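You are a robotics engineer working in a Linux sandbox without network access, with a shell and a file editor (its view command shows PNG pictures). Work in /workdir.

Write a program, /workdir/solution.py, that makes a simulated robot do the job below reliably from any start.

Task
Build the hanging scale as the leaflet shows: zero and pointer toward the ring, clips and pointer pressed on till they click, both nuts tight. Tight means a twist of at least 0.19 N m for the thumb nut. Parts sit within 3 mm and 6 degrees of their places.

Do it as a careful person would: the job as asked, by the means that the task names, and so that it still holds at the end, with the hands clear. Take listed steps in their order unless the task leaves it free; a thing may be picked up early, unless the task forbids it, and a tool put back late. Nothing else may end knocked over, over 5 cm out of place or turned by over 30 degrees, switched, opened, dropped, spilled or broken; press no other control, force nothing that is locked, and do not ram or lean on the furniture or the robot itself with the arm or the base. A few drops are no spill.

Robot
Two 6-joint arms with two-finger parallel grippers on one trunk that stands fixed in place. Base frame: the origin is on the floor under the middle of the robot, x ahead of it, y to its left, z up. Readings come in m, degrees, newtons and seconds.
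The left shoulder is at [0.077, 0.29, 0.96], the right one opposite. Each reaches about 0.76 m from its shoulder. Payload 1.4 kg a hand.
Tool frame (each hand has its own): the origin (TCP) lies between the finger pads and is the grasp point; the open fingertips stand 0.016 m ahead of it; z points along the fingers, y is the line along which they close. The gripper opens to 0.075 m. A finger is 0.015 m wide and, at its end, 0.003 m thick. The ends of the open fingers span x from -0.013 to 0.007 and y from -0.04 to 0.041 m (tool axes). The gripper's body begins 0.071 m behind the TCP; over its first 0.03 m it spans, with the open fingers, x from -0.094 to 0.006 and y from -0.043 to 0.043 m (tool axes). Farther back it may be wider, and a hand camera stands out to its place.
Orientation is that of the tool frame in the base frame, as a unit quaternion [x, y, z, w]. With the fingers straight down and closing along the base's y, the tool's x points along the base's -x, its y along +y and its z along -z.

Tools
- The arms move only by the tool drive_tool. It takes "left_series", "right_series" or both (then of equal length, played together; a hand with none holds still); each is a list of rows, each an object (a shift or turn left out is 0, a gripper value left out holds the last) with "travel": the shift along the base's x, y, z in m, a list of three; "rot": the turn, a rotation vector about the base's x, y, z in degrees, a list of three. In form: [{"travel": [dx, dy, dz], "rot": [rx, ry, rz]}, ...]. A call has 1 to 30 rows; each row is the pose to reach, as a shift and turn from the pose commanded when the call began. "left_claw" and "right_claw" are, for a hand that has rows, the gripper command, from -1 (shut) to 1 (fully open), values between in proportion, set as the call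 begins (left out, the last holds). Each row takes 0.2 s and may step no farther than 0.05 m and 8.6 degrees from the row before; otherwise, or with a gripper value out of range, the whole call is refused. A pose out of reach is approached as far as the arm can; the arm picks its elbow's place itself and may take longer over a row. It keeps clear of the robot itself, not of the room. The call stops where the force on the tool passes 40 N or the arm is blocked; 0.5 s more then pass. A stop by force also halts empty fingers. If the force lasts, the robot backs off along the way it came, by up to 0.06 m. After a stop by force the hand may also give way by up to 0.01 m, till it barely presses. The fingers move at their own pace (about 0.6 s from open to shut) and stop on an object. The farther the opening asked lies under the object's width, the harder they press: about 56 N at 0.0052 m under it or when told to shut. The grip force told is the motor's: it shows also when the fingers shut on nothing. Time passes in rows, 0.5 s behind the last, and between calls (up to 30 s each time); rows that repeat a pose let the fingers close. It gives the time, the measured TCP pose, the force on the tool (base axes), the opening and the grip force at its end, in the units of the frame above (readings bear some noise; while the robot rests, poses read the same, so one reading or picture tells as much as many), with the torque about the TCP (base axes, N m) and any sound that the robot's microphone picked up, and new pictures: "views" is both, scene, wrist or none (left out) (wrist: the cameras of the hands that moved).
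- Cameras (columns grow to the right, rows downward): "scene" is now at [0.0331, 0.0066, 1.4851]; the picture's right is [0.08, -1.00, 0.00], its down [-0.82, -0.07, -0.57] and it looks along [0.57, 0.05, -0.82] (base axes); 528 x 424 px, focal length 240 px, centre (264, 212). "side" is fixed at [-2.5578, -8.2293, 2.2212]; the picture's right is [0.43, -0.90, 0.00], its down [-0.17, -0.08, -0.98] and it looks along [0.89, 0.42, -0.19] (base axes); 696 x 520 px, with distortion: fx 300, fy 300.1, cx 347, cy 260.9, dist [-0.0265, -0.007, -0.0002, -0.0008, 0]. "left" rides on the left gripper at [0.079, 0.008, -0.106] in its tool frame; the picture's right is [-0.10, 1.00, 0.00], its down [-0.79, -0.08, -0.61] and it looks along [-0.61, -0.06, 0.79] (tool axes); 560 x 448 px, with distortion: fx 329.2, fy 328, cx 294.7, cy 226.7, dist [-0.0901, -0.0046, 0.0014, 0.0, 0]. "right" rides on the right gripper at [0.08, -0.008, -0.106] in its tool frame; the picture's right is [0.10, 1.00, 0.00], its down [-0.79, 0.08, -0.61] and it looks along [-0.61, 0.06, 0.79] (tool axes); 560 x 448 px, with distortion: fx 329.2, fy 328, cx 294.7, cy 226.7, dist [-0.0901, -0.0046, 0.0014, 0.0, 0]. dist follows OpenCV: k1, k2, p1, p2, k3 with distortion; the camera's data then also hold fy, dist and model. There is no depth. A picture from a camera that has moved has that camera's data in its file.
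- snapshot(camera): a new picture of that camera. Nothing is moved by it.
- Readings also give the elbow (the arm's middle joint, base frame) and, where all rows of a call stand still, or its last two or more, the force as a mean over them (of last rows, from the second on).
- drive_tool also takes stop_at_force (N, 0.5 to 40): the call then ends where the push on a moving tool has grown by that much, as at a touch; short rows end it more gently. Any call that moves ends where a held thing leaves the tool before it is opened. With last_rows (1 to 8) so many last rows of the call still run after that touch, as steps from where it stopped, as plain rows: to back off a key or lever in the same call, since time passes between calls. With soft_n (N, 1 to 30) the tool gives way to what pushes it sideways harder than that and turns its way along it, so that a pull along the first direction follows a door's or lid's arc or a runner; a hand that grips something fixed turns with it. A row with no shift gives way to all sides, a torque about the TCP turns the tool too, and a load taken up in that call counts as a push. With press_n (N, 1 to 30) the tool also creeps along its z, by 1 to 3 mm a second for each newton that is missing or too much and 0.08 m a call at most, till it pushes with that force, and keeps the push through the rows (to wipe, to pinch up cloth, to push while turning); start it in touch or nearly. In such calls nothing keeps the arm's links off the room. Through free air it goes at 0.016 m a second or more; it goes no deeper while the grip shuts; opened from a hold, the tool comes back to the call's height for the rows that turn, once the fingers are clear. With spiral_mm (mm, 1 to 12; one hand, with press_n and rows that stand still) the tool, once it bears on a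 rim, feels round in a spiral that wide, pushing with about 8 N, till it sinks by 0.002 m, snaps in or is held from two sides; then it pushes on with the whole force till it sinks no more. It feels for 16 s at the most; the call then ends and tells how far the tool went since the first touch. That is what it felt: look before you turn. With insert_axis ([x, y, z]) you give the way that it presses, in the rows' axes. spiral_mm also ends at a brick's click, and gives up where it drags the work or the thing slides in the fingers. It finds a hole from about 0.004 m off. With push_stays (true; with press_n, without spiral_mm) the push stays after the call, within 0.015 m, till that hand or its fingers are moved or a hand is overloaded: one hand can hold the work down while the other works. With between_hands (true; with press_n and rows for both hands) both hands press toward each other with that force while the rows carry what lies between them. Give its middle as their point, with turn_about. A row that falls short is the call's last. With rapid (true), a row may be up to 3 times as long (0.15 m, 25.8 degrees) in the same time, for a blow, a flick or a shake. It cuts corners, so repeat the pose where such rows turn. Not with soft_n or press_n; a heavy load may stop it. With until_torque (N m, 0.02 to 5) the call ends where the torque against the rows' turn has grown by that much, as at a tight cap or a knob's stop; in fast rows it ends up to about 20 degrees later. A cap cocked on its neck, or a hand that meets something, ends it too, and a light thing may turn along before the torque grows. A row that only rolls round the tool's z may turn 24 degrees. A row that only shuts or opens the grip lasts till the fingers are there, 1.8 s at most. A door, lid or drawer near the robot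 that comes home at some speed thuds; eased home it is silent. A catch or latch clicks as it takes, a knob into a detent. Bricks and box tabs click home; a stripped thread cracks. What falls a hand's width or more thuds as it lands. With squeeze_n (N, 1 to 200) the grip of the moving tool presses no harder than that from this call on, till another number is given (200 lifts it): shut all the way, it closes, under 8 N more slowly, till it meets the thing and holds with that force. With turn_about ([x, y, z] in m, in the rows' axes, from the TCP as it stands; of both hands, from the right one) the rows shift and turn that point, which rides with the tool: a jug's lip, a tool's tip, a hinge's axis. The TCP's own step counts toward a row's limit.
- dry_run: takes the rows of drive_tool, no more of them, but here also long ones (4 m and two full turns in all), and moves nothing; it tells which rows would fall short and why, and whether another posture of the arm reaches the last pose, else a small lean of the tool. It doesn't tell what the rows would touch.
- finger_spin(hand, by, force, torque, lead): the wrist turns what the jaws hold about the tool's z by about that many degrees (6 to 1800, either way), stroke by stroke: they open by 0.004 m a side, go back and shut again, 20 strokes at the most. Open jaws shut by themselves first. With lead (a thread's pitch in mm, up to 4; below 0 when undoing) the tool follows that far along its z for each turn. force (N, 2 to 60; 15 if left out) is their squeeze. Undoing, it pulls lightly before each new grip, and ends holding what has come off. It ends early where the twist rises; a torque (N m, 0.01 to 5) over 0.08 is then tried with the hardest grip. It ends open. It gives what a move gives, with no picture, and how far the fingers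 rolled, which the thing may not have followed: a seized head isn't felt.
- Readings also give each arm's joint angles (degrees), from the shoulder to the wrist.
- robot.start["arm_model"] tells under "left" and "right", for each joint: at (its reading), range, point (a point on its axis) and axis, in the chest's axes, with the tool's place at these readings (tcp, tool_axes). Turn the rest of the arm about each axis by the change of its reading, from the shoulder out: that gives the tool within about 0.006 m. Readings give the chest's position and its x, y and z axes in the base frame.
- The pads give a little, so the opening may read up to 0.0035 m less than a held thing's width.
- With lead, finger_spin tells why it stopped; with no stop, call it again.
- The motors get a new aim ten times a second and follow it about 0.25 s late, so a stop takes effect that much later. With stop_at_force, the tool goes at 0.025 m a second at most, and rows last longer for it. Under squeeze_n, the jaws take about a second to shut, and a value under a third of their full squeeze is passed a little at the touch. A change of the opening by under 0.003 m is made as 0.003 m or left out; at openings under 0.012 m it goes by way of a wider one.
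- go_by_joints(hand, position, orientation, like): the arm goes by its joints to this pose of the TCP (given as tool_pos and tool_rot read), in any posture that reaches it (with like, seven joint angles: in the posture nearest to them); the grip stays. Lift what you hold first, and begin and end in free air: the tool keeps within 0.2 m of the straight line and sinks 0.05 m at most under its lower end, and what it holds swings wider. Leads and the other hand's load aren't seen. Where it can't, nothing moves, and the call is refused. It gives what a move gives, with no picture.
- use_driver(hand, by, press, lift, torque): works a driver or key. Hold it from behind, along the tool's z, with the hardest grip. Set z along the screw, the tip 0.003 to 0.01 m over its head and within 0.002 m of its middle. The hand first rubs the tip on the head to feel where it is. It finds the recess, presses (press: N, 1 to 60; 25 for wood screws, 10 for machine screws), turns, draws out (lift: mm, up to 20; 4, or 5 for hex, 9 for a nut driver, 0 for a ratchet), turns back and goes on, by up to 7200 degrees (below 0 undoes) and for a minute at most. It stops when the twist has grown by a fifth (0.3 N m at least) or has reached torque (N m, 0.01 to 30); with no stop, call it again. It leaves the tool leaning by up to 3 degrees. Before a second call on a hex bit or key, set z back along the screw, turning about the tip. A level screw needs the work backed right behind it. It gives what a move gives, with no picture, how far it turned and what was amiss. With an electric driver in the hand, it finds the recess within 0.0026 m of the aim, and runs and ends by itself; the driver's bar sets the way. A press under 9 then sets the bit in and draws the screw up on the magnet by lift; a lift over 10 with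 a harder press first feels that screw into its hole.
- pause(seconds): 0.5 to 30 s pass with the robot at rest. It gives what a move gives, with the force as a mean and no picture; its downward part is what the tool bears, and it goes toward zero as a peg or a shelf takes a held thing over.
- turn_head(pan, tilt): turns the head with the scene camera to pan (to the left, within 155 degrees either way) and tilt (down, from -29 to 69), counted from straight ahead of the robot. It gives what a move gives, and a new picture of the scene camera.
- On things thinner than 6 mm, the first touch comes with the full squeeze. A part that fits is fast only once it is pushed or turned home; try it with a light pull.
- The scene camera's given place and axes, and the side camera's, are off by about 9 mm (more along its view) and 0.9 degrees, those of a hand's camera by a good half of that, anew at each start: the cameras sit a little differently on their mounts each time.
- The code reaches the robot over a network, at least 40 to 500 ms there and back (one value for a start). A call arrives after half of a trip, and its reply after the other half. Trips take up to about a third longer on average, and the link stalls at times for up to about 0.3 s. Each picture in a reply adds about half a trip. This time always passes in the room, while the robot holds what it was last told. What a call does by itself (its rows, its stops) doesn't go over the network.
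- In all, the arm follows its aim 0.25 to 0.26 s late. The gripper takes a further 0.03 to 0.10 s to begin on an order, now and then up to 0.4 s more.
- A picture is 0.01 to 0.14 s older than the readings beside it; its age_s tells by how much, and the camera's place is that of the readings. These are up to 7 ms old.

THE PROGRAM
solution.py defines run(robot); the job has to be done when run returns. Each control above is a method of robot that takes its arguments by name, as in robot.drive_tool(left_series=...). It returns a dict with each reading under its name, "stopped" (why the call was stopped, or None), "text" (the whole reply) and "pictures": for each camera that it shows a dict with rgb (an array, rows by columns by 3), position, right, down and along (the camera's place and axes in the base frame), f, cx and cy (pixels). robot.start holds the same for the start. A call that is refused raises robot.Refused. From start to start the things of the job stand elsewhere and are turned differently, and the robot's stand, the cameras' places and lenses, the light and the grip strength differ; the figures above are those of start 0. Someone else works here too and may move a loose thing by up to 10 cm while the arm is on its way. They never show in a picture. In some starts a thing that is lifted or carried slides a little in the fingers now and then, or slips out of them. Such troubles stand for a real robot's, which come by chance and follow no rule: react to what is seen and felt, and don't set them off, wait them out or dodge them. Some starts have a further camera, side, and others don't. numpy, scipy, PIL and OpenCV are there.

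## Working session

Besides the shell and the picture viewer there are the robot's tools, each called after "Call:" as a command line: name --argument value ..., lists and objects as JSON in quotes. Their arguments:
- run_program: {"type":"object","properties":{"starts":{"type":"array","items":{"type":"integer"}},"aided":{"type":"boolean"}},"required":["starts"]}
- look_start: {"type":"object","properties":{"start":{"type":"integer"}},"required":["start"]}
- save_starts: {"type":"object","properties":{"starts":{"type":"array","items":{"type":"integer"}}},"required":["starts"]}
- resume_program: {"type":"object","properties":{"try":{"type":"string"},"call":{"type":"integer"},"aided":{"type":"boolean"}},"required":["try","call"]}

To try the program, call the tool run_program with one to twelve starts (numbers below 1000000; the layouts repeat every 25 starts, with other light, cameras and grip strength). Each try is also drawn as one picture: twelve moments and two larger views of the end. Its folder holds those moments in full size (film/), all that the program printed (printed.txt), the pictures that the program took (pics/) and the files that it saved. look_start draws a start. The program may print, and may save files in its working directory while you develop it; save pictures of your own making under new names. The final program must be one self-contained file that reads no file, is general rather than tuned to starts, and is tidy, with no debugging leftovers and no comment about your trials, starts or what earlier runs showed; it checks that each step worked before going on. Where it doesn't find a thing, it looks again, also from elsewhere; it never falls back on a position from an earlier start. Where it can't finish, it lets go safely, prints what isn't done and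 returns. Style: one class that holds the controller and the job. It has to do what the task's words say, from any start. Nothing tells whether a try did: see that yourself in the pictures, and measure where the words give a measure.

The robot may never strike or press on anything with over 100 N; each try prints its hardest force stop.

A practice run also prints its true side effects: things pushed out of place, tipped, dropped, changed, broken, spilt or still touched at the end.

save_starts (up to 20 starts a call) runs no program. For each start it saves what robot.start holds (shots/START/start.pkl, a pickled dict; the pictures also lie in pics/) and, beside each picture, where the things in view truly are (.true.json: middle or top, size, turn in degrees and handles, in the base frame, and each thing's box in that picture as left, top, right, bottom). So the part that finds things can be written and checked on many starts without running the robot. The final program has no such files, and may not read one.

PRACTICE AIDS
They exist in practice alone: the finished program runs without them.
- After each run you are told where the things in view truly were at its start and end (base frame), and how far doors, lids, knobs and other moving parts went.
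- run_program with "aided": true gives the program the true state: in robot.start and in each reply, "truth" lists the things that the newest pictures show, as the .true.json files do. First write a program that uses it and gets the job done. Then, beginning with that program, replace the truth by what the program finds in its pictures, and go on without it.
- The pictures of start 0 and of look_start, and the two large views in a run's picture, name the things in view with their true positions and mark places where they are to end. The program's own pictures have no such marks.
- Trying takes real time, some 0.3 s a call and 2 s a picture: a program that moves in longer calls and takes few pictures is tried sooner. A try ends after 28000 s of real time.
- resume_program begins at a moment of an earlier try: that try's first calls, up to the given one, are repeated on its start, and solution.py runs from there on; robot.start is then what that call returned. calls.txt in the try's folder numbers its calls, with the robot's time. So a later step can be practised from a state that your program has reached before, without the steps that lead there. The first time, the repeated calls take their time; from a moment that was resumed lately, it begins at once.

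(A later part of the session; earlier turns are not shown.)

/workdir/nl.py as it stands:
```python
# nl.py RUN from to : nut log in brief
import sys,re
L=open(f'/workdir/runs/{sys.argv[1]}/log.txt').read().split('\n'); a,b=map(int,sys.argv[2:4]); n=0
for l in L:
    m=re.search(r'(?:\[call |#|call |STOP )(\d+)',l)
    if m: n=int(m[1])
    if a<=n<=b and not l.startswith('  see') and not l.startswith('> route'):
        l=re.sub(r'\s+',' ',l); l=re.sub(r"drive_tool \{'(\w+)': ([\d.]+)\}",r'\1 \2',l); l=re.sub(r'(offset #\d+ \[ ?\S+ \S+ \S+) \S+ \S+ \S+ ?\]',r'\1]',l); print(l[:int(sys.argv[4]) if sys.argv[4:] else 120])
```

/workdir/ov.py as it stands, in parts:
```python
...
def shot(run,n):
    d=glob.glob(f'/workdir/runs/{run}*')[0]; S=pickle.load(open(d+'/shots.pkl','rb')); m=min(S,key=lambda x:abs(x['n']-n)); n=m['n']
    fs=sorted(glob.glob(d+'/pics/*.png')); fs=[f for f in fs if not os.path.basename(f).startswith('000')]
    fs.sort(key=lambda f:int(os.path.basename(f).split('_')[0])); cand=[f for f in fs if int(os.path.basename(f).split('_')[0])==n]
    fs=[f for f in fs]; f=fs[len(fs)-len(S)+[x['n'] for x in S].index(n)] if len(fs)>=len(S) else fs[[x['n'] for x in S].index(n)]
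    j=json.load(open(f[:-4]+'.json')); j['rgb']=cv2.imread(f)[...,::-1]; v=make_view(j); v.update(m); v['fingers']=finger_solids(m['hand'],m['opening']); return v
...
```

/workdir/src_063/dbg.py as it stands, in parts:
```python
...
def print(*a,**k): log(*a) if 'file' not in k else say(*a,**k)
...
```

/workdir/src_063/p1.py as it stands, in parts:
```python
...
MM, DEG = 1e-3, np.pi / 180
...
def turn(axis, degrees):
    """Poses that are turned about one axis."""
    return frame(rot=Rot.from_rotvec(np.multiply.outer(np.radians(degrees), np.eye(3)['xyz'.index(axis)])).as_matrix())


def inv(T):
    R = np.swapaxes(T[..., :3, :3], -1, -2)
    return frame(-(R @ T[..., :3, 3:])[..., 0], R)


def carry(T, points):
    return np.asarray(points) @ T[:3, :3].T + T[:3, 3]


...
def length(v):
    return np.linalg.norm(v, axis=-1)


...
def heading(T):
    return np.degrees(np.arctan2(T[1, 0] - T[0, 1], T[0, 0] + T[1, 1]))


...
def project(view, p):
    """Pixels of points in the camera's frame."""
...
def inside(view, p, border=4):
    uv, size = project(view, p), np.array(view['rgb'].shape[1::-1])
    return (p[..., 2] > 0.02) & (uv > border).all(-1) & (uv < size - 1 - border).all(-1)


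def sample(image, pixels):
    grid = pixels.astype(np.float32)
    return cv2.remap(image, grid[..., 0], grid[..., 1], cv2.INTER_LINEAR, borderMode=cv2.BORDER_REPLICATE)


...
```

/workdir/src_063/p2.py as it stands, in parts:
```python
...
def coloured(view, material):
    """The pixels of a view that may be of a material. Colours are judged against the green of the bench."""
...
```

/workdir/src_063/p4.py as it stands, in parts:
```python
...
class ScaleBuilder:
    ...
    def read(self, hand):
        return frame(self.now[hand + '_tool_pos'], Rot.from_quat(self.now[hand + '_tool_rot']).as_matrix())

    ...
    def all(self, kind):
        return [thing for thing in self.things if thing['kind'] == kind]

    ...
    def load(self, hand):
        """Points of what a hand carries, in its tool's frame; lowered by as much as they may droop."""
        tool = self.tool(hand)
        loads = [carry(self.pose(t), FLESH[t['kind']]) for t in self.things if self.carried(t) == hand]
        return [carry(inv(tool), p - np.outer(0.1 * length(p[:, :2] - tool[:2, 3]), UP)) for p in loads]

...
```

```bash
cd /workdir && cat src/p2.py
```

```text
# ---------------------------------------------------------------- the parts (mm; z up from their foot, y to the ring)

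def crossbar():
    return [box(-41, 41, -5, 5, 0, 6, 'steel'), box(-9, 9, -9, 9, 0, 6.5, 'steel'), hole(0, 0, 6.5, 3.2),
            tube(-34, 0, 6, 15.5, 2, 'steel'), tube(34, 0, 6, 15.5, 2, 'steel')]


def both_sides(make):
    return make(-1) + make(1)


SHAPES = {
    'case': [tube(0, 0, 0, 4.1, 85.3, 'blue'), tube(0, 0, 4.1, 23.2, 2.1, 'steel'),
             tube(0, 0, 4.1, 45.8, 85.3, 'blue', 81.7, (-84.5, 85.4)), tube(0, 0, 4.1, 45.8, 85.3, 'blue', 81.7, (94.6, 264.5)),
             tube(0, 52, 4.1, 16.2, 2.5, 'steel'), tube(0, -48, 4.1, 16.2, 2.5, 'steel')] + both_sides(lambda k: [
                 box(k * 84, k * 118, -12.3, 12.3, 39.6, 45.2, 'blue'), tube(k * 106, 0, 45.2, 64.4, 2.9, 'steel'),
                 tube(k * 58, 0, 4.1, 22, 5.7, 'steel'), tube(k * 58, 0, 22, 34.4, 2.9, 'steel'),
                 tube(k * 53.9, 53.9, 4.1, 41.8, 3.3, 'blue'), tube(k * 53.9, -53.9, 4.1, 41.8, 3.3, 'blue')]),
    'hook bar': crossbar() + [box(-4, 4, -52, 0, 0, 6, 'steel'), box(9.8, 16, 0, 69, 0, 6, 'steel'), box(8, 9.9, 9, 69, 0, 6, 'steel', False),
                              tube(0, -74, 1.2, 4.4, 17.4, 'steel', 11.7, (-135, 90))],
    'hanger': crossbar() + [box(-4, 4, 0, 51, 0, 6, 'steel'), tube(0, 68.1, 1, 6, 18.8, 'steel', 12)],
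    'spring': [tube(0, 6.5, -33.7, 33.7, 6.55, 'black', lying=True)] + both_sides(
        lambda k: [tube(0, k * 50, 6.3, 6.5, 6.1, 'black', 4)]),
    'pinion': [tube(0, 0, 0, 8.5, 7.7, 'brass'), tube(0, 0, 8.5, 52.3, 5.7, 'brass'), tube(0, 0, 52.3, 58.5, 2.6, 'brass')],
    'bridge': [box(-68, 68, -10, 10, 0, 5.5, 'zinc'), hole(0, 0, 5.5, 6.26), hole(-58, 0, 5.5, 3.1), hole(58, 0, 5.5, 3.1)],
    'clip': [tube(0, 0, 1, 10, 7.8, 'black'), tube(0, 0, 10, 11.8, 6.5, 'black'), tube(0, 0, 0, 1, 7.2, 'black'), hole(0, 0, 0, 3)],
    'dial': [tube(0, 0, 0, 2, 80.5, 'paper'), tube(0, 0, 1.98, 2.02, 78, 'red', 75.3), tube(0, 0, 2, 10.4, 13.5, 'black', 6.8),
             prism([(0, 61.5), (6.2, 76), (-6.2, 76)], 1.98, 2.02, 'red')],
    'pointer': [tube(0, 0, 0, 11.3, 7.8, 'red'), prism([(-3.6, 6), (3.6, 6), (0.8, 67), (-0.8, 67)], 0, 1.7, 'red'),
                prism([(-3.7, -6), (3.7, -6), (6.1, -24.9), (-6.1, -24.9)], 0, 1.7, 'red')],
    'cover': [tube(0, 0, 0, 26.4, 86.3, 'blue', 78), tube(0, 0, 26.4, 30, 83.3, 'blue', 76.8), tube(0, 0, 27.4, 27.5, 76.8, 'glass')]
    + both_sides(lambda k: [box(k * 84, k * 119, -12.2, 12.2, 0, 9.6, 'blue'), hole(k * 106, 0, 9.6, 3.35)]),
    'nut': [tube(0, 0, 0.6, 21.8, 5.7, 'brass'), tube(0, 0, 21.8, 32.2, 12.55, 'brass'), tube(0, 0, 32.2, 33, 11.7, 'brass'),
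            hole(0, 0, 0, 3.3)],
    'cradle': [box(-129, 129, -80, 80, 0, 18, 'wood')] + both_sides(lambda k: [
        tube(k * x, j * y, 18, z, 6, 'wood') for j in (-1, 1) for x, y, z in ((65, 65, 41), (101, 19, 62))]),
    'board': [box(-130, 130, -55, 55, 0, 8, 'wood'), box(-4, 4, 8, 48, 8, 17, 'wood'), box(-89, -81, 8, 48, 8, 17, 'wood'),
              tube(50, -27, 8, 18, 2, 'steel'), tube(105, -27, 8, 18, 2, 'steel')],
}
SITE = [tube(0, 0, 0, 50, 105, 'blue'), box(-135, 135, -25, 25, 0, 70, 'blue'), box(-25, 25, -150, 150, 0, 20, 'blue')]
POINTS = {kind: corners(solids) for kind, solids in SHAPES.items()}
MIDDLE = {kind: (p.min(0) + p.max(0)) / 2 for kind, p in POINTS.items()}
KIT = {'board': 1, 'pinion': 1, 'cover': 1, 'dial': 1, 'hook bar': 1, 'hanger': 1, 'bridge': 1, 'spring': 2, 'pointer': 1,
       'nut': 2, 'clip': 2}
CRADLE, RIM = 18 * MM, 76 * MM  # the heights of the cradle, and of the cover's rim in the case
PEG = np.array([105, -27, 8]) * MM  # where the pinion stands on the board
ROUND = {'pinion': (0, 90), 'clip': (0, 180, 90), 'nut': (0, 180, 90, 71.5)}  # with the tilts at which they come to rest
CLICKING = ('clip', 'pointer')
SMALL = ('clip', 'nut')  # these fit between the fingers however they lie
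BULKY = ('board', 'dial', 'cover')  # these seldom show whole in a close view
PLAYING = ('hook bar', 'hanger', 'spring', 'dial', 'pointer')  # these have play in their seats
TWO_WAYS = ('spring', 'bridge', 'cover')

# Where each part sits in the case.
SEATS = {kind: [frame(np.array(p) * MM) for p in places] for kind, places in {
    'hook bar': [(0, -48, 4)], 'hanger': [(0, 52, 4)], 'spring': [(-34, 2, 6), (34, 2, 6)],
    'pinion': [(0, 0, 4)], 'bridge': [(0, 0, 22)], 'clip': [(-58, 0, 28), (58, 0, 28)], 'dial': [(0, 0, 42)],
    'pointer': [(0, 0, 58)], 'cover': [(0, 0, 46)], 'nut': [(-106, 0, 61.3), (106, 0, 61.3)]}.items()}
# The heights in the case at which a part's foot meets what it goes over.
GATES = {'hook bar': [17.5], 'hanger': [17.5], 'spring': [15], 'pinion': [24], 'bridge': [57, 35.5], 'clip': [35.5],
         'dial': [57], 'pointer': [64], 'nut': [66]}
ORDER = [(kind, i) for kind, seats in SEATS.items() for i in range(len(seats))]

# Where each part can be pinched: x, y, z, heading of the closing line, width, reach of the tips past that point, cost.
BAR = [(x, 0, 3.5, 90, 10, 2.5, abs(x) / 20) for x in (-25, -21, -17, 17, 21, 25)]
PINCHES = {
    'case': [(83.5 * np.cos(a * DEG), 83.5 * np.sin(a * DEG), 37, a, 3.7, 12, 0)
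             for q in range(0, 360, 90) for a in (q + 22, q + 29, q + 62, q + 72)],
    'hook bar': BAR + [(12.4, y, 3.5, 0, 7.5, 2.5, np.hypot(y, 12) / 20) for y in (18, 26, 40, 58)]
    + [(0, -y, 3.5, 0, 8, 2.5, y / 20) for y in (18, 23, 45)],
    'hanger': BAR + [(0, y, 3.5, 0, 8, 2.5, y / 20) for y in (18, 42)],
    'spring': [(0, y, 6.5, 0, 13, 4.5, abs(y) / 20) for y in (-22, 0, 22)],
    'pinion': [(0, 0, 42, 0, 11.4, 9, 0), (0, 0, 40, 0, 11.4, 4, 1)],
    'bridge': [(x, 0, 3.2, 90, 20, 2.2, abs(x) / 25) for x in (-50, -20, 0, 20, 50)],
    'clip': [(0, 0, 5.6, 0, 15.2, 4, 0), (0, 0, 6.7, 0, 15.2, 2.5, 0.5), (0, 0, 4.5, 0, 15.2, 2.5, 0.7)],
    'dial': [(0, 0, 6.8, a, 26, 3.3, 1.5 * (abs(a - 90) > 45)) for a in np.arange(22.5, 180, 45)],
    'pointer': [(0, 0, 6.8, a, 15.6, 3.6, abs(a) / 90) for a in range(-90, 90, 15)],
    'cover': [(x, 0, 5, 90, 24.4, 4, 3 * (abs(x) > 105)) for x in (-108, -102, 102, 108)],
    'nut': [(0, 0, 27, 0, 25.4, 6, 0), (0, 0, 25.5, 0, 25.4, 3, 3)],
}
# Where else a fingertip can press on a part to draw it nearer.
HANDLES = {kind: [(r * np.cos(a), r * np.sin(a), 0) for a in np.radians(np.arange(0, 360, 20))] for kind, r in (('dial', 62), ('cover', 64))}
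EYES = np.array([(0, 50, 0), (0, -50, 0)]) * MM  # a spring rolls under a fingertip, unless that presses an eye flat


def middle(kind, T):
    return carry(T, MIDDLE[kind])


def rim_by(seat):
    """The place on the cover's rim that is next to a nut's seat."""
    return frame((-0.026 * np.sign(seat[0, 3]), 0, RIM - seat[2, 3])) @ seat


def close_range(kind):
    """The distance from which a part shows well."""
    return 0.19 + 0.45 * np.ptp(POINTS[kind], axis=0).max()


def flesh(solids):
    """Points that fill solids, some 7 mm apart."""
    p = np.vstack([(b + u * (b[:, None] - b)).reshape(-1, 3) for s in solids for b in s['blocks']
                   for u in np.linspace(0, 0.5, 2 + int(np.ptp(b, axis=0).max() / 0.016))])
    return p[np.unique(np.rint(p / 0.007), axis=0, return_index=True)[1]]


FLESH = {kind: flesh(SHAPES[kind]) for kind in PINCHES}


def footprint(kind, T):
    """Points that cover a part as seen from above."""
    p = carry(T, FLESH[kind])[:, :2]
    return p[np.unique(np.rint(p / 0.007), axis=0, return_index=True)[1]]


def trailed(kind, T, handle, step):
    """The pose of a part after a point of it is drawn along the bench by a short step."""
    p = carry(T, FLESH[kind]) - handle
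    angle = -np.cross(p.mean(0), step)[2] / (p[:, :2] ** 2).sum(1).mean() * (0.25 if kind == 'spring' else 1)
    return frame(handle + step) @ turn('z', np.degrees(angle)) @ frame(-handle) @ T


def propped(kind, T, ground):
    """The pose in which a part would lean on what lies under it."""
    p = carry(T, FLESH[kind])
    arms, lack = np.c_[np.ones(len(p)), (p - p.mean(0))[:, :2]], ground[cells(p[:, :2])] - p[:, 2]
    rise, dx, dy = linprog((1, 0, 0), -arms, -lack, bounds=[(-1, 1), (-0.6, 0.6), (-0.6, 0.6)]).x
    lean = np.array([dy, -dx, 0]) @ T[:3, :3] * (1, kind != 'spring', 0)
    return frame(p.mean(0) + rise * UP, T[:3, :3]) @ twist(np.r_[0, 0, 0, lean]) @ frame(-FLESH[kind].mean(0))


def alike(kind, T):
    """The poses of a part that can't be told from T. A round part on its side has its x axis level."""
    if kind in TWO_WAYS:
        return T @ turn('z', [0, 180])
    if kind not in ROUND:
        return T[None]
    if abs(T[2, 2]) > 0.94:
        return T @ turn('z', np.arange(0, 360, 15))
    return T @ turn('z', np.degrees(np.arctan2(-T[2, 0], T[2, 1])) + np.array([0, 180]))


def tilted(kind, T, tilt):
    """A round part, turned about its middle till its axis is so many degrees from upright."""
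    axis = unit(T[:3, 2] * (1, 1, 0) + (1e-9, 0, 0)) * np.sin(tilt * DEG) + UP * np.cos(tilt * DEG)
    return frame(middle(kind, T), Rot.align_vectors([axis], [T[:3, 2]])[0].as_matrix() @ T[:3, :3]) @ frame(-MIDDLE[kind])


def rests(kind, step):
    """The ways a part can lie on a level top, with its middle over the origin; headings go by so many degrees."""
    turns = turn('z', np.arange(0, 180 if kind in TWO_WAYS + ('case', 'board') else 360, step))
    if kind in ROUND:
        turns = np.vstack([turns[:None if tilt % 180 else 1] @ turn('x', tilt) for tilt in ROUND[kind]])
    poses = turns @ frame(-MIDDLE[kind])
    poses[:, 2, 3] -= (poses[:, 2, :3] @ POINTS[kind].T).min(1) + poses[:, 2, 3]
    return poses


# ---------------------------------------------------------------- finding parts by their colour and outline

HUES = {'bench': (0, 0), 'blue': (-0.19, 0.59), 'grey': (0.33, 0.22), 'wood': (0.68, -0.15), 'brass': (0.72, -0.9), 'red': (1.4, 0.1)}
GREYS = {'black': (-9, 0.1), 'steel': (-9, 0.9), 'zinc': (0.1, 9), 'paper': (0.2, 9)}  # brightness beside the bench's
DULL = ('black', 'steel', 'zinc', 'wood')


def coloured(view, material):
    """The pixels of a view that may be of a material. Colours are judged against the green of the bench."""
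    if 'hue' not in view:
        L = np.log(cv2.GaussianBlur(view['rgb'].astype(np.float32), (0, 0), 0.8) + 6)
        green = L[(L[..., 1] - L[..., 0] > 0.17) & (L[..., 1] - L[..., 2] > 0.03)]
        L -= np.median(green, 0) if len(green) > 2000 else np.median(L) + np.array([0.1, 0.45, 0.25])
        chroma, light = L[..., ::2] - L[..., 1:2], L.mean(2)
        apart = np.array([length(chroma - np.float32(h)) for h in HUES.values()])
        apart[0] = 2 * apart[0] + (light < -0.9)
        view.update(hue=np.uint8(apart.argmin(0)), light=np.int8(30 * light.clip(-4, 4)))
    low, high = 30 * np.array(GREYS.get(material, (-9, 9)))
    return (view['hue'] == list(HUES).index('grey' if material in GREYS else material)) & (view['light'] > low) & (view['light'] < high)


def stencil(view, kind, T):
    """A part's outline, to score a picture by: positive on its main colour, negative just around. Also its corner's pixel."""
    blocks = [(b, 1 + (s['material'] != SHAPES[kind][0]['material'])) for s in SHAPES[kind] for b in s['blocks']]
    uv = project(view, carry(T, POINTS[kind])).clip(-200, 800)
    corner = uv.min(0).astype(int) - 8
    mask, outlines = np.zeros((uv.max(0) - corner).astype(int)[::-1] + 9, np.uint8), np.int32(np.rint((uv - corner) * 8))
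    for (block, value), end in zip(blocks, np.cumsum([len(b) for b, _ in blocks])):
        cv2.fillConvexPoly(mask, cv2.convexHull(outlines[end - len(block):end]), value, shift=3)
    main, around = mask == 1, (cv2.dilate(mask, disc(6)) > 0) & (cv2.dilate(mask, disc(1)) == 0)
    return np.float32(main / max(main.sum(), 1) - around / around.sum()) / 2, corner


def match(view, signs, kind, T, reach):
    """How well a part's outline matches the signs (+1: its colour, -1: another) within reach px; and the pixel of its middle."""
    weights, corner = stencil(view, kind, T)
    size = np.array(weights.shape[::-1]) + 2 * reach
    window = cv2.warpAffine(signs, np.c_[np.eye(2), reach - corner], tuple(size), flags=cv2.INTER_NEAREST)
    _, score, _, at = cv2.minMaxLoc(cv2.matchTemplate(window, weights, cv2.TM_CCORR))
    if kind in BULKY:
        score /= max(np.abs(weights * window[at[1]:, at[0]:][:len(weights), :weights.shape[1]]).sum(), 0.7)
    return score, project(view, carry(T, MIDDLE[kind])) + at - reach


def find_zero(view, T):
    """A dial's pose with its y axis on the red zero mark; None if that doesn't show."""
    a = np.radians(np.arange(360))
    p = carry(T, np.stack([np.c_[-r * np.sin(a), r * np.cos(a), 0 * a + 0.002] for r in (0.067, 0.069, 0.071)]))
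    rgb = np.log(sample(view['rgb'], project(view, p)) + 6.0)
    red = np.where(inside(view, p), 2 * rgb[..., 0] - rgb[..., 1] - rgb[..., 2], 0).min(0)
    red = sum(np.roll(red, k) for k in range(-2, 3)) / 5
    return T @ turn('z', red.argmax()) if red.max() > max(np.percentile(red, 90), 0) + 0.5 else None


def find_ears(view, T):
    """A cover's pose with its x axis on the ears; None if neither shows."""
    points = np.array([(k * x, j * y, 8) for k in (1, -1) for j in (1, -1) for x in (94, 100, 112, 116) for y in (7, 10, 16, 19)]) * MM
    poses = T @ turn('z', np.arange(-90, 90, 0.5))
    p = np.array([carry(pose, points) for pose in poses])
    blue = sample(np.float32(coloured(view, 'blue')), project(view, p)) - 0.5
    score = (blue * inside(view, p)) @ np.sign(0.013 - np.abs(points[:, 1]))
    return poses[cv2.GaussianBlur(score, (0, 0), 3).argmax()] if score.max() > 7 else None


def find_mouth(view, T):
    """A clip's pose, turned over if the end that shows has a hole and should not, or the other way round."""
    facing, a = T[:3, 2] @ unit(T[:3, 3]), np.radians(np.arange(0, 360, 20))
    rings = np.stack([np.c_[r * np.cos(a), r * np.sin(a), 0 * a + 11.8 * (facing < 0)] for r in (1.2, 5.2)]) * MM
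    inner, outer = np.median(sample(view['rgb'], project(view, carry(T, rings))).mean(2), 1) + 3
    agrees = inner < 0.8 * outer if facing > 0 else inner > 0.65 * outer
    return T if agrees or abs(facing) < 0.4 else T @ frame(2 * MIDDLE['clip']) @ turn('x', 180)


HEADINGS = {'dial': find_zero, 'cover': find_ears, 'clip': find_mouth}
```

```bash
cd /workdir && cat ov.py; python ov.py 063_start148 3 420 605:cover 607:cover 609:cover
```

```text
# ov.py RUN cols size n[:kind[:half]] ...  -> v/a.png : pictures of a run with the fitted (yellow) and other (magenta..) outlines
import sys
exec(open('/workdir/off.py').read())
def shot(run,n):
    d=glob.glob(f'/workdir/runs/{run}*')[0]; S=pickle.load(open(d+'/shots.pkl','rb')); m=min(S,key=lambda x:abs(x['n']-n)); n=m['n']
    fs=sorted(glob.glob(d+'/pics/*.png')); fs=[f for f in fs if not os.path.basename(f).startswith('000')]
    fs.sort(key=lambda f:int(os.path.basename(f).split('_')[0])); cand=[f for f in fs if int(os.path.basename(f).split('_')[0])==n]
    fs=[f for f in fs]; f=fs[len(fs)-len(S)+[x['n'] for x in S].index(n)] if len(fs)>=len(S) else fs[[x['n'] for x in S].index(n)]
    j=json.load(open(f[:-4]+'.json')); j['rgb']=cv2.imread(f)[...,::-1]; v=make_view(j); v.update(m); v['fingers']=finger_solids(m['hand'],m['opening']); return v
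if __name__=='__main__':
    run,cols,size=sys.argv[1],int(sys.argv[2]),int(sys.argv[3]); ims=[]
    for a in sys.argv[4:]:
        a=a.split(':'); v=shot(run,int(a[0])); s=blank(); s.mount={v['hand']:v['mount']}
        best={}
        for k,T,sh in v['fits']:
            if sh>=best.get(k,(0,0))[1]-1e-9: best[k]=(T,sh)
        items=[(k,T) for k,(T,sh) in best.items()]
        if len(a)>1 and a[1]: items=[i for i in items if i[0]==a[1]]+[i for i in items if i[0]!=a[1]] if a[1]!='-' else []
        if 'case' in best and items:
            C=[T for k,T,h,se in v['poses'] if k=='case'][0]; items+=[(k,best['case'][0]@inv(C)@T) for k,T,h,se in v['poses'] if se]
        if len(a)>2: im=draw(s,v,items,size=size,centre=(float(a[3]),float(a[4])) if len(a)>3 else project(v,carry(inv(v['mount']),TIP)),half=int(a[2]),gamma=1.6)
        else: im=draw(s,v,items,size=size,centre=(280,224),half=280,gamma=1.6)
        cv2.putText(im,a[0],(4,14),0,.5,(0,255,255)); ims.append(im)
    sheet(ims,cols)
```

View /workdir/v/a.png

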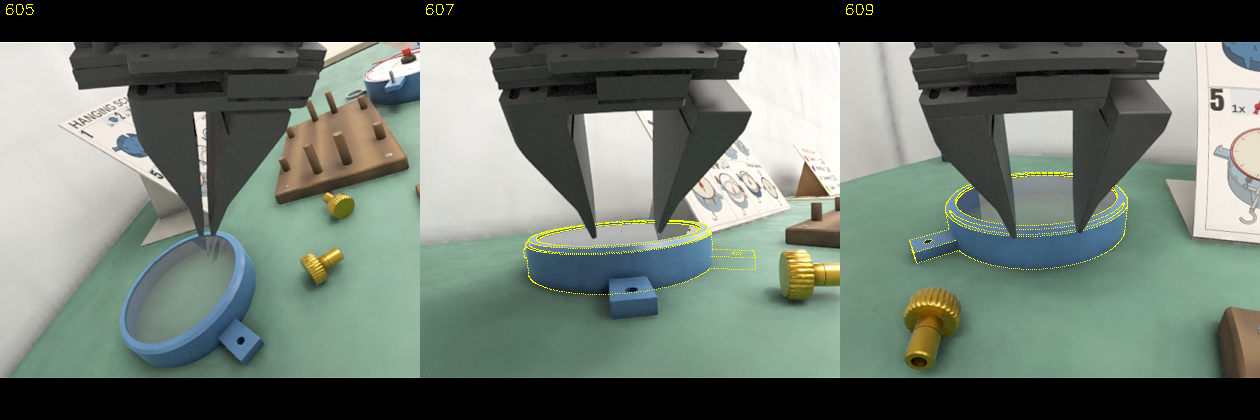

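```bash
cd /workdir && cat > t24.py <<'EOF'
# test find_ears on all pictures of runs where the cover was fitted, against the truth
import sys
exec(open('/workdir/ov.py').read().split("if __name__")[0])
old=find_ears
def new(view, T):
    points = np.array([(k * x, j * y, 8) for k in (1, -1) for j in (1, -1) for x in (94, 100, 112, 116) for y in (7, 10, 16, 19)]) * MM
    turns, eye = turn('z', np.arange(-90, 90, 0.5)), inv(T)[:3, 3]
    local = np.array([carry(spin, points) for spin in turns])
    rays = local + (eye - local) * np.reshape((7, 14, 22), (3, 1, 1, 1)) * MM / max(eye[2] - 8 * MM, 0.025)
    p = carry(T, local)
    blue = sample(np.float32(coloured(view, 'blue')), project(view, p)) - 0.5
    score = (blue * inside(view, p) * (length(rays[..., :2]) > 0.088).all(0)) @ np.sign(0.013 - np.abs(points[:, 1]))
    new.score=score.max()
    return T @ turns[cv2.GaussianBlur(score, (0, 0), 3).argmax()] if score.max() > 7 else None
tot=np.zeros((2,3),int)
for d in sorted(glob.glob('runs/063*')+glob.glob('runs/056*')):
    run=os.path.basename(d); S=pickle.load(open(d+'/shots.pkl','rb'))
    for m in S:
        f=[T for k,T,sh in m['fits'] if k=='cover' and sh>.5]; tr=[t for t in m['truth'] or [] if t['name']=='glazed cover']
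        if not f or not tr or not m['hand']: continue
        held=[h for k,T,h,se in m['poses'] if k=='cover'][0]
        v=shot(run,m['n']); T=inv(v['camera'])@f[0]; out=[]
        for i,fn in enumerate((old,new)):
            r=fn(v,T); e=None if r is None else round((heading(v['camera']@r)-tr[0]['yaw']+90)%180-90); out.append(e)
            tot[i,0 if e is None else 1 if abs(e)<9 else 2]+=1
        if any(e is not None and abs(e)>=9 for e in out): print(run[-3:],m['n'],m['tag'],held,out,new.score)
print(tot)
EOF
python t24.py
```

```text
130 712 cap left [-69, 1] 9.78125
131 989 take None [-64, 0] 8.0
131 1046 cap left [-19, -19] 8.0
132 640 take None [-26, 0] 12.0
133 613 draw_near None [10, None] 5.5
142 734 cap left [-17, None] 5.0166015625
142 738 cap left [-16, None] 4.4931640625
142 750 cap left [-20, -20] 7.2470703125
142 753 cap None [14, 14] 7.90625
144 659 take None [62, 0] 8.0
144 676 take None [59, 1] 8.0
137 734 cap left [-10, 20] 9.0
138 649 take None [-13, None] 2.84375
138 662 take None [-19, None] 3.2265625
138 676 take None [-19, None] 2.982421875
138 689 take None [12, None] 3.1416015625
138 701 take None [-16, None] 3.0
138 727 cap left [-60, 0] 7.5966796875
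138 731 cap left [-60, None] 5.2802734375
138 735 cap left [-61, None] 4.9912109375
138 738 cap left [-60, -21] 7.0625
138 745 cap left [18, -20] 8.0
139 794 take None [11, None] 3.84375
139 807 take None [12, None] 4.05859375
139 820 take None [37, None] 4.15625
139 822 draw_near None [-33, None] 2.0
139 834 take None [-24, 0] 8.0
139 837 take None [-44, None] 4.0
139 850 take None [-21, None] 3.78125
139 861 take None [36, 1] 8.0
139 915 cap left [-21, -21] 9.4375
139 922 cap left [-20, -20] 8.0615234375
140 700 draw_near None [-56, None] 1.5
140 721 take None [63, -1] 8.0
140 727 take None [-66, 0] 8.0
140 734 take None [63, 0] 8.0
140 750 put left [0, -20] 9.0
140 756 put None [60, 0] 9.0673828125
143 840 put left [-17, -18] 8.271484375
143 846 put None [63, 0] 9.0
146 564 take None [-15, 0] 11.6044921875
146 574 take left [-10, 1] 13.82421875
146 627 cap None [-13, -13] 7.84375
148 607 take None [61, 1] 8.9375
148 611 take None [60, 0] 8.0
148 615 take None [60, 0] 8.0
148 619 take None [58, 0] 8.0
148 623 take None [57, 0] 8.0
148 627 take None [68, 0] 8.0
148 631 take None [62, 0] 8.0
148 635 take None [60, 0] 8.0
149 672 cap left [-18, None] 6.0
150 604 take None [-19, 0] 8.0
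150 617 take None [-20, 1] 10.59375
150 630 take None [-21, 1] 12.0
150 667 cap left [-80, 1] 9.4658203125
150 678 cap left [-21, -20] 7.236328125
150 685 cap left [66, None] 7.0
[[ 48 225  57]
 [ 85 233  12]]
```

```bash
cd /workdir && python nl.py 063_start138 830 1160 130 | grep -v "^ grip\|until_torque" | head -70
```

```text
RELEASE nut #830 est [0. 0. 0.] true [-0.5 -0.6 0.2 -0. 0. ]
< fit_part None
> tighten 0 [call 830]
 note 831 left hand out of reach, approached as far as the arm can: row 10 (row 10: joint 6 at its end (1 is at the shoulder); sho
 note 833 left hand out of reach, approached as far as the arm can: row 1 (row 1: joint 6 at its end (1 is at the shoulder); short
 note 834 left hand out of reach, approached as far as the arm can: row 1 (row 1: joint 6 at its end (1 is at the shoulder); short
 call 835 press_n 3 l [427.8 47.9 848. ] F [-0.5 0.4 2. ] w 3.4 0.1 
> seek nut [call 857]
add nut [528. 52.4 757. ] h100.1 t178.6 #864
RELEASE nut #864 est None true [ 2.2 56.6 -61.6 -0. 180. ]
Trying again: the nut is not in its place.
> empty_hands [call 864]
> seek_case [call 864]
> draw_back [call 867]
> fit_part nut 0 [call 867]
<route 7.6 left 19 tilt 52 from [475.8 481.7 760.7] h82.1 t90.0 to None cpu 1.2
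<route inf left 0 tilt 0 from [528. 52.4 773.5] h-43.6 t180.0 to None cpu 0.0
> seek nut [call 867]
add nut [461.7 486.5 761.8] h-93.9 t90.5 #870
<route 7.6 left 19 tilt 52 from [478.2 485.4 760.7] h86.1 t90.0 to None cpu 1.2
> take nut [call 870]
 lower left -1.9 Fz 2.1
< take True
> gauge nut [call 880]
 offset #882 [ -2.5 -12.5 17.7] true [-2.5 -8.2 18.5 -0. 4. ]
 offset #886 [-0.3 8.4 16.1] true [-0.5 8.8 16.5 -0. 3. ]
 offset #889 [ 0.1 -0.9 14.1] true [ 0.7 -0.2 14.5 -0. 3. ]
 call 890 press_n 3 l [465. 46.9 851.2] F [-0.3 2.9 5.6] w 24.8 55.6 
 offset #891 [ 1.5 -0.3 -2.2] true [ 1.7 0. 0.5 -0. 4. ]
> insert nut [call 893]
 offset #895 [ 4.5 0.9 21.2] true [ 4.6 1.5 20.2 -0. 3. ]
 offset #897 [ 1.7 -1. 17.2] true [ 0.7 0.6 17.2 -0. 2. ]
 offset #899 [-0.4 0.9 15.1] true [-0.5 1.3 14.2 -0. 3. ]
 offset #902 [-2.3 1.4 9.] true [-1.7 2. 8.2 -0. 3. ]
 offset #906 [-1.3 1.4 10.3] true [-0.7 2.3 10.2 -0. 3. ]
 offset #910 [-0.1 -0.1 10.2] true [ 0.5 1.5 8.2 -0. 3. ]
 call 911 press_n 4 l [472.7 71.4 841. ] F [-7. 2.5 5.3] w 24.8 55.0 
 offset #912 [ 2.7 1.2 4.6] true [ 2.4 2. 5.2 -0. 3. ]
 offset #917 [-1. -1.8 6.9] true [-0.2 0.3 6.2 -0. 1. ]
 offset #921 [ 0.5 -2.9 6.4] true [ 1. -0.4 5.2 -0. 1. ]
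 offset #925 [ 1. 0.3 7.7] true [ 1.7 0.8 6.2 -0. 1. ]
 offset #929 [ 2. -0.3 9.1] true [ 2. -0.2 8.2 -0. 2. ]
 offset #933 [-0.3 -0.6 8.8] true [-0.2 0.3 8.2 -0. 2. ]
 call 935 press_n 4 l [472.8 74. 836.5] F [2.2 2.1 6.4] w 24.8 55.0 
 offset #936 [ 0.2 0.2 0.2] true [-0.2 0.3 0.2 -0. 0. ]
< insert None
RELEASE nut #939 est [0. 0. 0.] true [-0.2 0.3 0.2 -0. 0. ]
< fit_part None
> tighten 0 [call 939]
 call 944 press_n 3 l [426.9 44.9 833.4] F [-4.8 3.3 3. ] w 3.3 0.1 
 note 1018 left hand out of reach, approached as far as the arm can: row 3 (row 3: joint 6 at its end (1 is at the shoulder); shor
 note 1024 left hand out of reach, approached as far as the arm can: row 3 (row 3: joint 6 at its end (1 is at the shoulder); shor
 note 1030 left hand out of reach, approached as far as the arm can: row 3 (row 3: joint 6 at its end (1 is at the shoulder); shor
 note 1036 left hand out of reach, approached as far as the arm can: row 3 (row 3: joint 6 at its end (1 is at the shoulder); shor
 note 1042 left hand out of reach, approached as far as the arm can: row 3 (row 3: joint 6 at its end (1 is at the shoulder); shor
 note 1048 left hand out of reach, approached as far as the arm can: row 3 (row 3: joint 6 at its end (1 is at the shoulder); shor
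 note 1054 left hand out of reach, approached as far as the arm can: row 3 (row 3: joint 6 at its end (1 is at the shoulder); shor
 STOP 1059 drive_tool stopped in row 5 (left hand): the torque grew by the amount asked; the commanded pose is now the measured on
 STOP 1065 drive_tool stopped in row 10 (left hand): the torque grew by the amount asked; the commanded pose is now the measured o
RELEASE nut #1068 est [0. 0. 0.] true [ 0.4 -0.3 0. 0. 0. ]
CHECKPOINT tighten ('nut', 0) 1068 t=1660
> draw_back [call 1068]
 lower left 0.9 Fz 4.9
> seek_case [call 1079]
> fit_part nut 1 [call 1081]
<route inf left 0 tilt 0 from [528. 52.4 773.5] h-43.6 t180.0 to None cpu 0.0
<route inf left 0 tilt 0 from [528. 52.4 773.5] h-43.6 t180.0 to None cpu 0.0
<route inf left 0 tilt 0 from [528. 52.4 773.5] h-43.6 t180.0 to None cpu 0.0
 lower left 2.7 Fz 2.3
 call 1090 press_n 2 l [524.8 57.1 764.3] F [-3.9 1.5 4.1] w 35.7 0.1 
```

```bash
cd /workdir && awk '/tighten 0 \[call 830/{f=1} /seek nut \[call 857/{f=0} f' runs/063_start138/log.txt | sed 's/  */ /g' | cut -c1-260; sed -n 1,60p src/p3.py; python - <<'EOF'
import pickle
d=pickle.load(open('/workdir/shots/0/start.pkl','rb'))
print({h:d['arm_model'][h]['range'] for h in ('left','right')})
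EOF
```

```text
> tighten 0 [call 830]
 note 831 left hand out of reach, approached as far as the arm can: row 10 (row 10: joint 6 at its end (1 is at the shoulder); short by 0.003 m and 2.0 degrees)
 see #832 l case 0.84 442 [1. 1.9 0.1 0.8 0.2 0.4]
 note 833 left hand out of reach, approached as far as the arm can: row 1 (row 1: joint 6 at its end (1 is at the shoulder); short by 0.011 m and 1.0 degrees)
 note 834 left hand out of reach, approached as far as the arm can: row 1 (row 1: joint 6 at its end (1 is at the shoulder); short by 0.009 m and 1.0 degrees)
 call 835 drive_tool {'press_n': 3} l [427.8 47.9 848. ] F [-0.5 0.4 2. ] w 3.4 0.1 
 see #837 l case 0.56 220 [ 0.6 -2.2 -0. -0. 0. 0.3]
 see #837 l case 0.65 88 [-0.2 -0.8 -0. 0. 0. 0. ]
 grip w 24.1
 call 842 drive_tool {'until_torque': 0.2} l [474.4 66.2 847.3] F [ 1.2 -0.1 0.3] w 24.1 54.9 
 see #844 l case 0.36 156 [-0.7 -1.5 -0. -0. -0. 1. ]
 see #844 l case 0.44 195 [ 0.6 -1.2 -0. -0. -0. 1.7]
 see #844 l case 0.34 53 [ 0.1 1. 0. -0. 0. 0. ]
 see #844 l case 0.34 50 [-0.4 -1.2 -0. 0. 0. 0. ]
 grip w 0.0
 grip w 13.0
 see #849 l case 0.9 303 [-2.3 4. -7.2 -0.2 0.3 -1.3]
 see #849 l case 0.87 46 [ 0.1 0.1 0. 0. 0. -0. ]
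 see #849 l nut 0.11 11 [-0.2 4.3 -7.8 -0.2 0.3 -1.3]
 see #852 l case 0.75 583 [ 2.4 -3.2 -0.4 -1.1 -0.4 -0.3]
 see #852 l case 0.65 42 [-0.2 0.4 -0. -0. 0. -0. ]
 see #852 l nut 0.11 9 [ 3.8 1.6 -10. -1.3 -0.1 -1.4]
 see #855 l case 0.67 228 [ 1.3 3.3 -0.2 0.2 -0.1 0.5]
 see #855 l case 0.81 47 [ 0.2 0.4 0. 0. -0. -0. ]
 see #855 l nut 0.03 3 [ 3.5 5.6 -9.8 -1.2 -0.2 -0.9]
 see #857 l case 0.86 272 [-3.5 -1.6 -0.5 0.1 -0.4 0.4]
 see #857 l case 0.86 51 [ 0.3 0.5 0. -0. 0. -0. ]
 see #857 l nut 0.0 0 [ -1.2 4.7 -10.1 -1.1 -0.6 -0.7]

# ---------------------------------------------------------------- the arm and its gripper

SHOULDER, UPPER, FORE, WRIST = 0.02, 0.264, 0.2523, 0.074
WRIST_CENTRE = np.array([-0.0437, 0, -0.1665])
BULK = np.array([(x, k * y, z) for x, y, z in ((105, 23, -115), (-97, 47, -54), (-95, 60, -200), (0, 40, 16)) for k in (1, -1)]) * MM
TIP = np.array([0.0013, 0, 0.016])
FINGER = np.array([(16, -4, 2.9), (7.3, -12.9, 4.3), (-9.6, -24.3, 7.2), (-52, -53, 24.6)])  # z, back edge, thickness
DOWN = turn('y', 180)
UP = np.array([0, 0, 1.0])


def arm_angles(root, T):
    """For tool poses: the arm's heading, the pitch of its three links, the wrist's swing and roll; and its stretch."""
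    X, Z = T[..., :3, 0], T[..., :3, 2]
    W = T[..., :3, 3] + T[..., :3, :3] @ WRIST_CENTRE - root
    out = unit(W * (1, 1, 0))
    side = np.cross(UP, out)
    pitch = np.arctan2(Z[..., 2], (Z * out).sum(-1))
    cos, sin = np.cos(pitch), np.sin(pitch)
    axis = out * sin[..., None] - UP * cos[..., None]
    roll = np.arctan2((np.cross(axis, X) * Z).sum(-1), (axis * X).sum(-1))
    r, h = np.hypot(W[..., 0], W[..., 1]) - SHOULDER - WRIST * cos, W[..., 2] - WRIST * sin
    stretch, slope = np.hypot(r, h), np.arctan2(h, r)
    upper = slope + np.arccos(np.clip((stretch ** 2 + UPPER ** 2 - FORE ** 2) / (2 * stretch * UPPER), -1, 1))
    fore = slope - np.arccos(np.clip((stretch ** 2 + FORE ** 2 - UPPER ** 2) / (2 * stretch * FORE), -1, 1))
    swing = np.arcsin(np.clip((Z * side).sum(-1), -1, 1))
    return np.stack([np.arctan2(W[..., 1], W[..., 0]), upper, fore, pitch, swing, roll], -1), stretch


def arm_pose(root, q):
    cos, sin = np.cos(q)[..., None], np.sin(q)[..., None]
    out = cos[..., 0, :] * (1, 0, 0) + sin[..., 0, :] * (0, 1, 0)
    upper, fore, link = [out * cos[..., k, :] + UP * sin[..., k, :] for k in (1, 2, 3)]
    side = np.cross(UP, out)
    Z, axis = link * cos[..., 4, :] + side * sin[..., 4, :], np.cross(side, link)
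    X = axis * cos[..., 5, :] + np.cross(Z, axis) * sin[..., 5, :]
    R = np.stack([X, np.cross(Z, X), Z], -1)
    return frame(root + SHOULDER * out + UPPER * upper + FORE * fore + WRIST * link - R @ WRIST_CENTRE, R)


def slant(T, way):
    """The angle between a direction in a tool's frame and straight down."""
    return np.degrees(np.arccos(np.clip(-T[..., 2, :3] @ way, -1, 1)))


def finger_solids(hand, opening):
    half, k = opening / MM / 2, 1 if hand == 'left' else -1
    solids = both_sides(lambda k: [
        hull([(x, k * (half + y), z) for z, back, thick in FINGER[i:i + 2] for x in (6.6, back) for y in (0.2, thick)], 'hand')
        for i in range(3)] + [box(-70, 7, k * half, k * (half + 25), -64, -52, 'hand', False)])
    return solids + [box(-40, 8, k * (half + 25), k * (half - 38), -75, -62, 'hand', False),
                     box(-60, 3, -45, 45, -100, -72, 'hand', False)]


def crate(x0, x1, y0, y1, z0, z1, step):
    """Points on the faces of a box."""
    axes = [np.linspace(a, b, int(np.ceil(abs(b - a) / step)) + 1) for a, b in ((x0, x1), (y0, y1), (z0, z1))]
    p = np.stack(np.meshgrid(*axes), -1).reshape(-1, 3)
    return p[(p[:, :2] == (x0, y0)).any(1) | (p[:, :2] == (x1, y1)).any(1) | (z0 != z1) & ((p[:, 2] == z0) | (p[:, 2] == z1))]
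{'left': [[-148.0, 173.0], [-88.0, 118.0], [0.0, 0.0], [2.0, 175.0], [-88.0, 88.0], [2.0, 178.0], [-118.0, 118.0]], 'right': [[-148.0, 173.0], [-88.0, 118.0], [0.0, 0.0], [2.0, 175.0], [-88.0, 88.0], [2.0, 178.0], [-118.0, 118.0]]}
```

```bash
cd /workdir && python - <<'EOF'
import pickle
S=pickle.load(open('/workdir/runs/063_start138/shots.pkl','rb'))
print([m['n'] for m in S if 828<=m['n']<=860])
EOF
python ov.py 063_start138 3 400 832:- 837:- 843:- 849:- 852:- 857:-
```

```text
[830, 832, 837, 844, 849, 852, 855, 857, 859]
```

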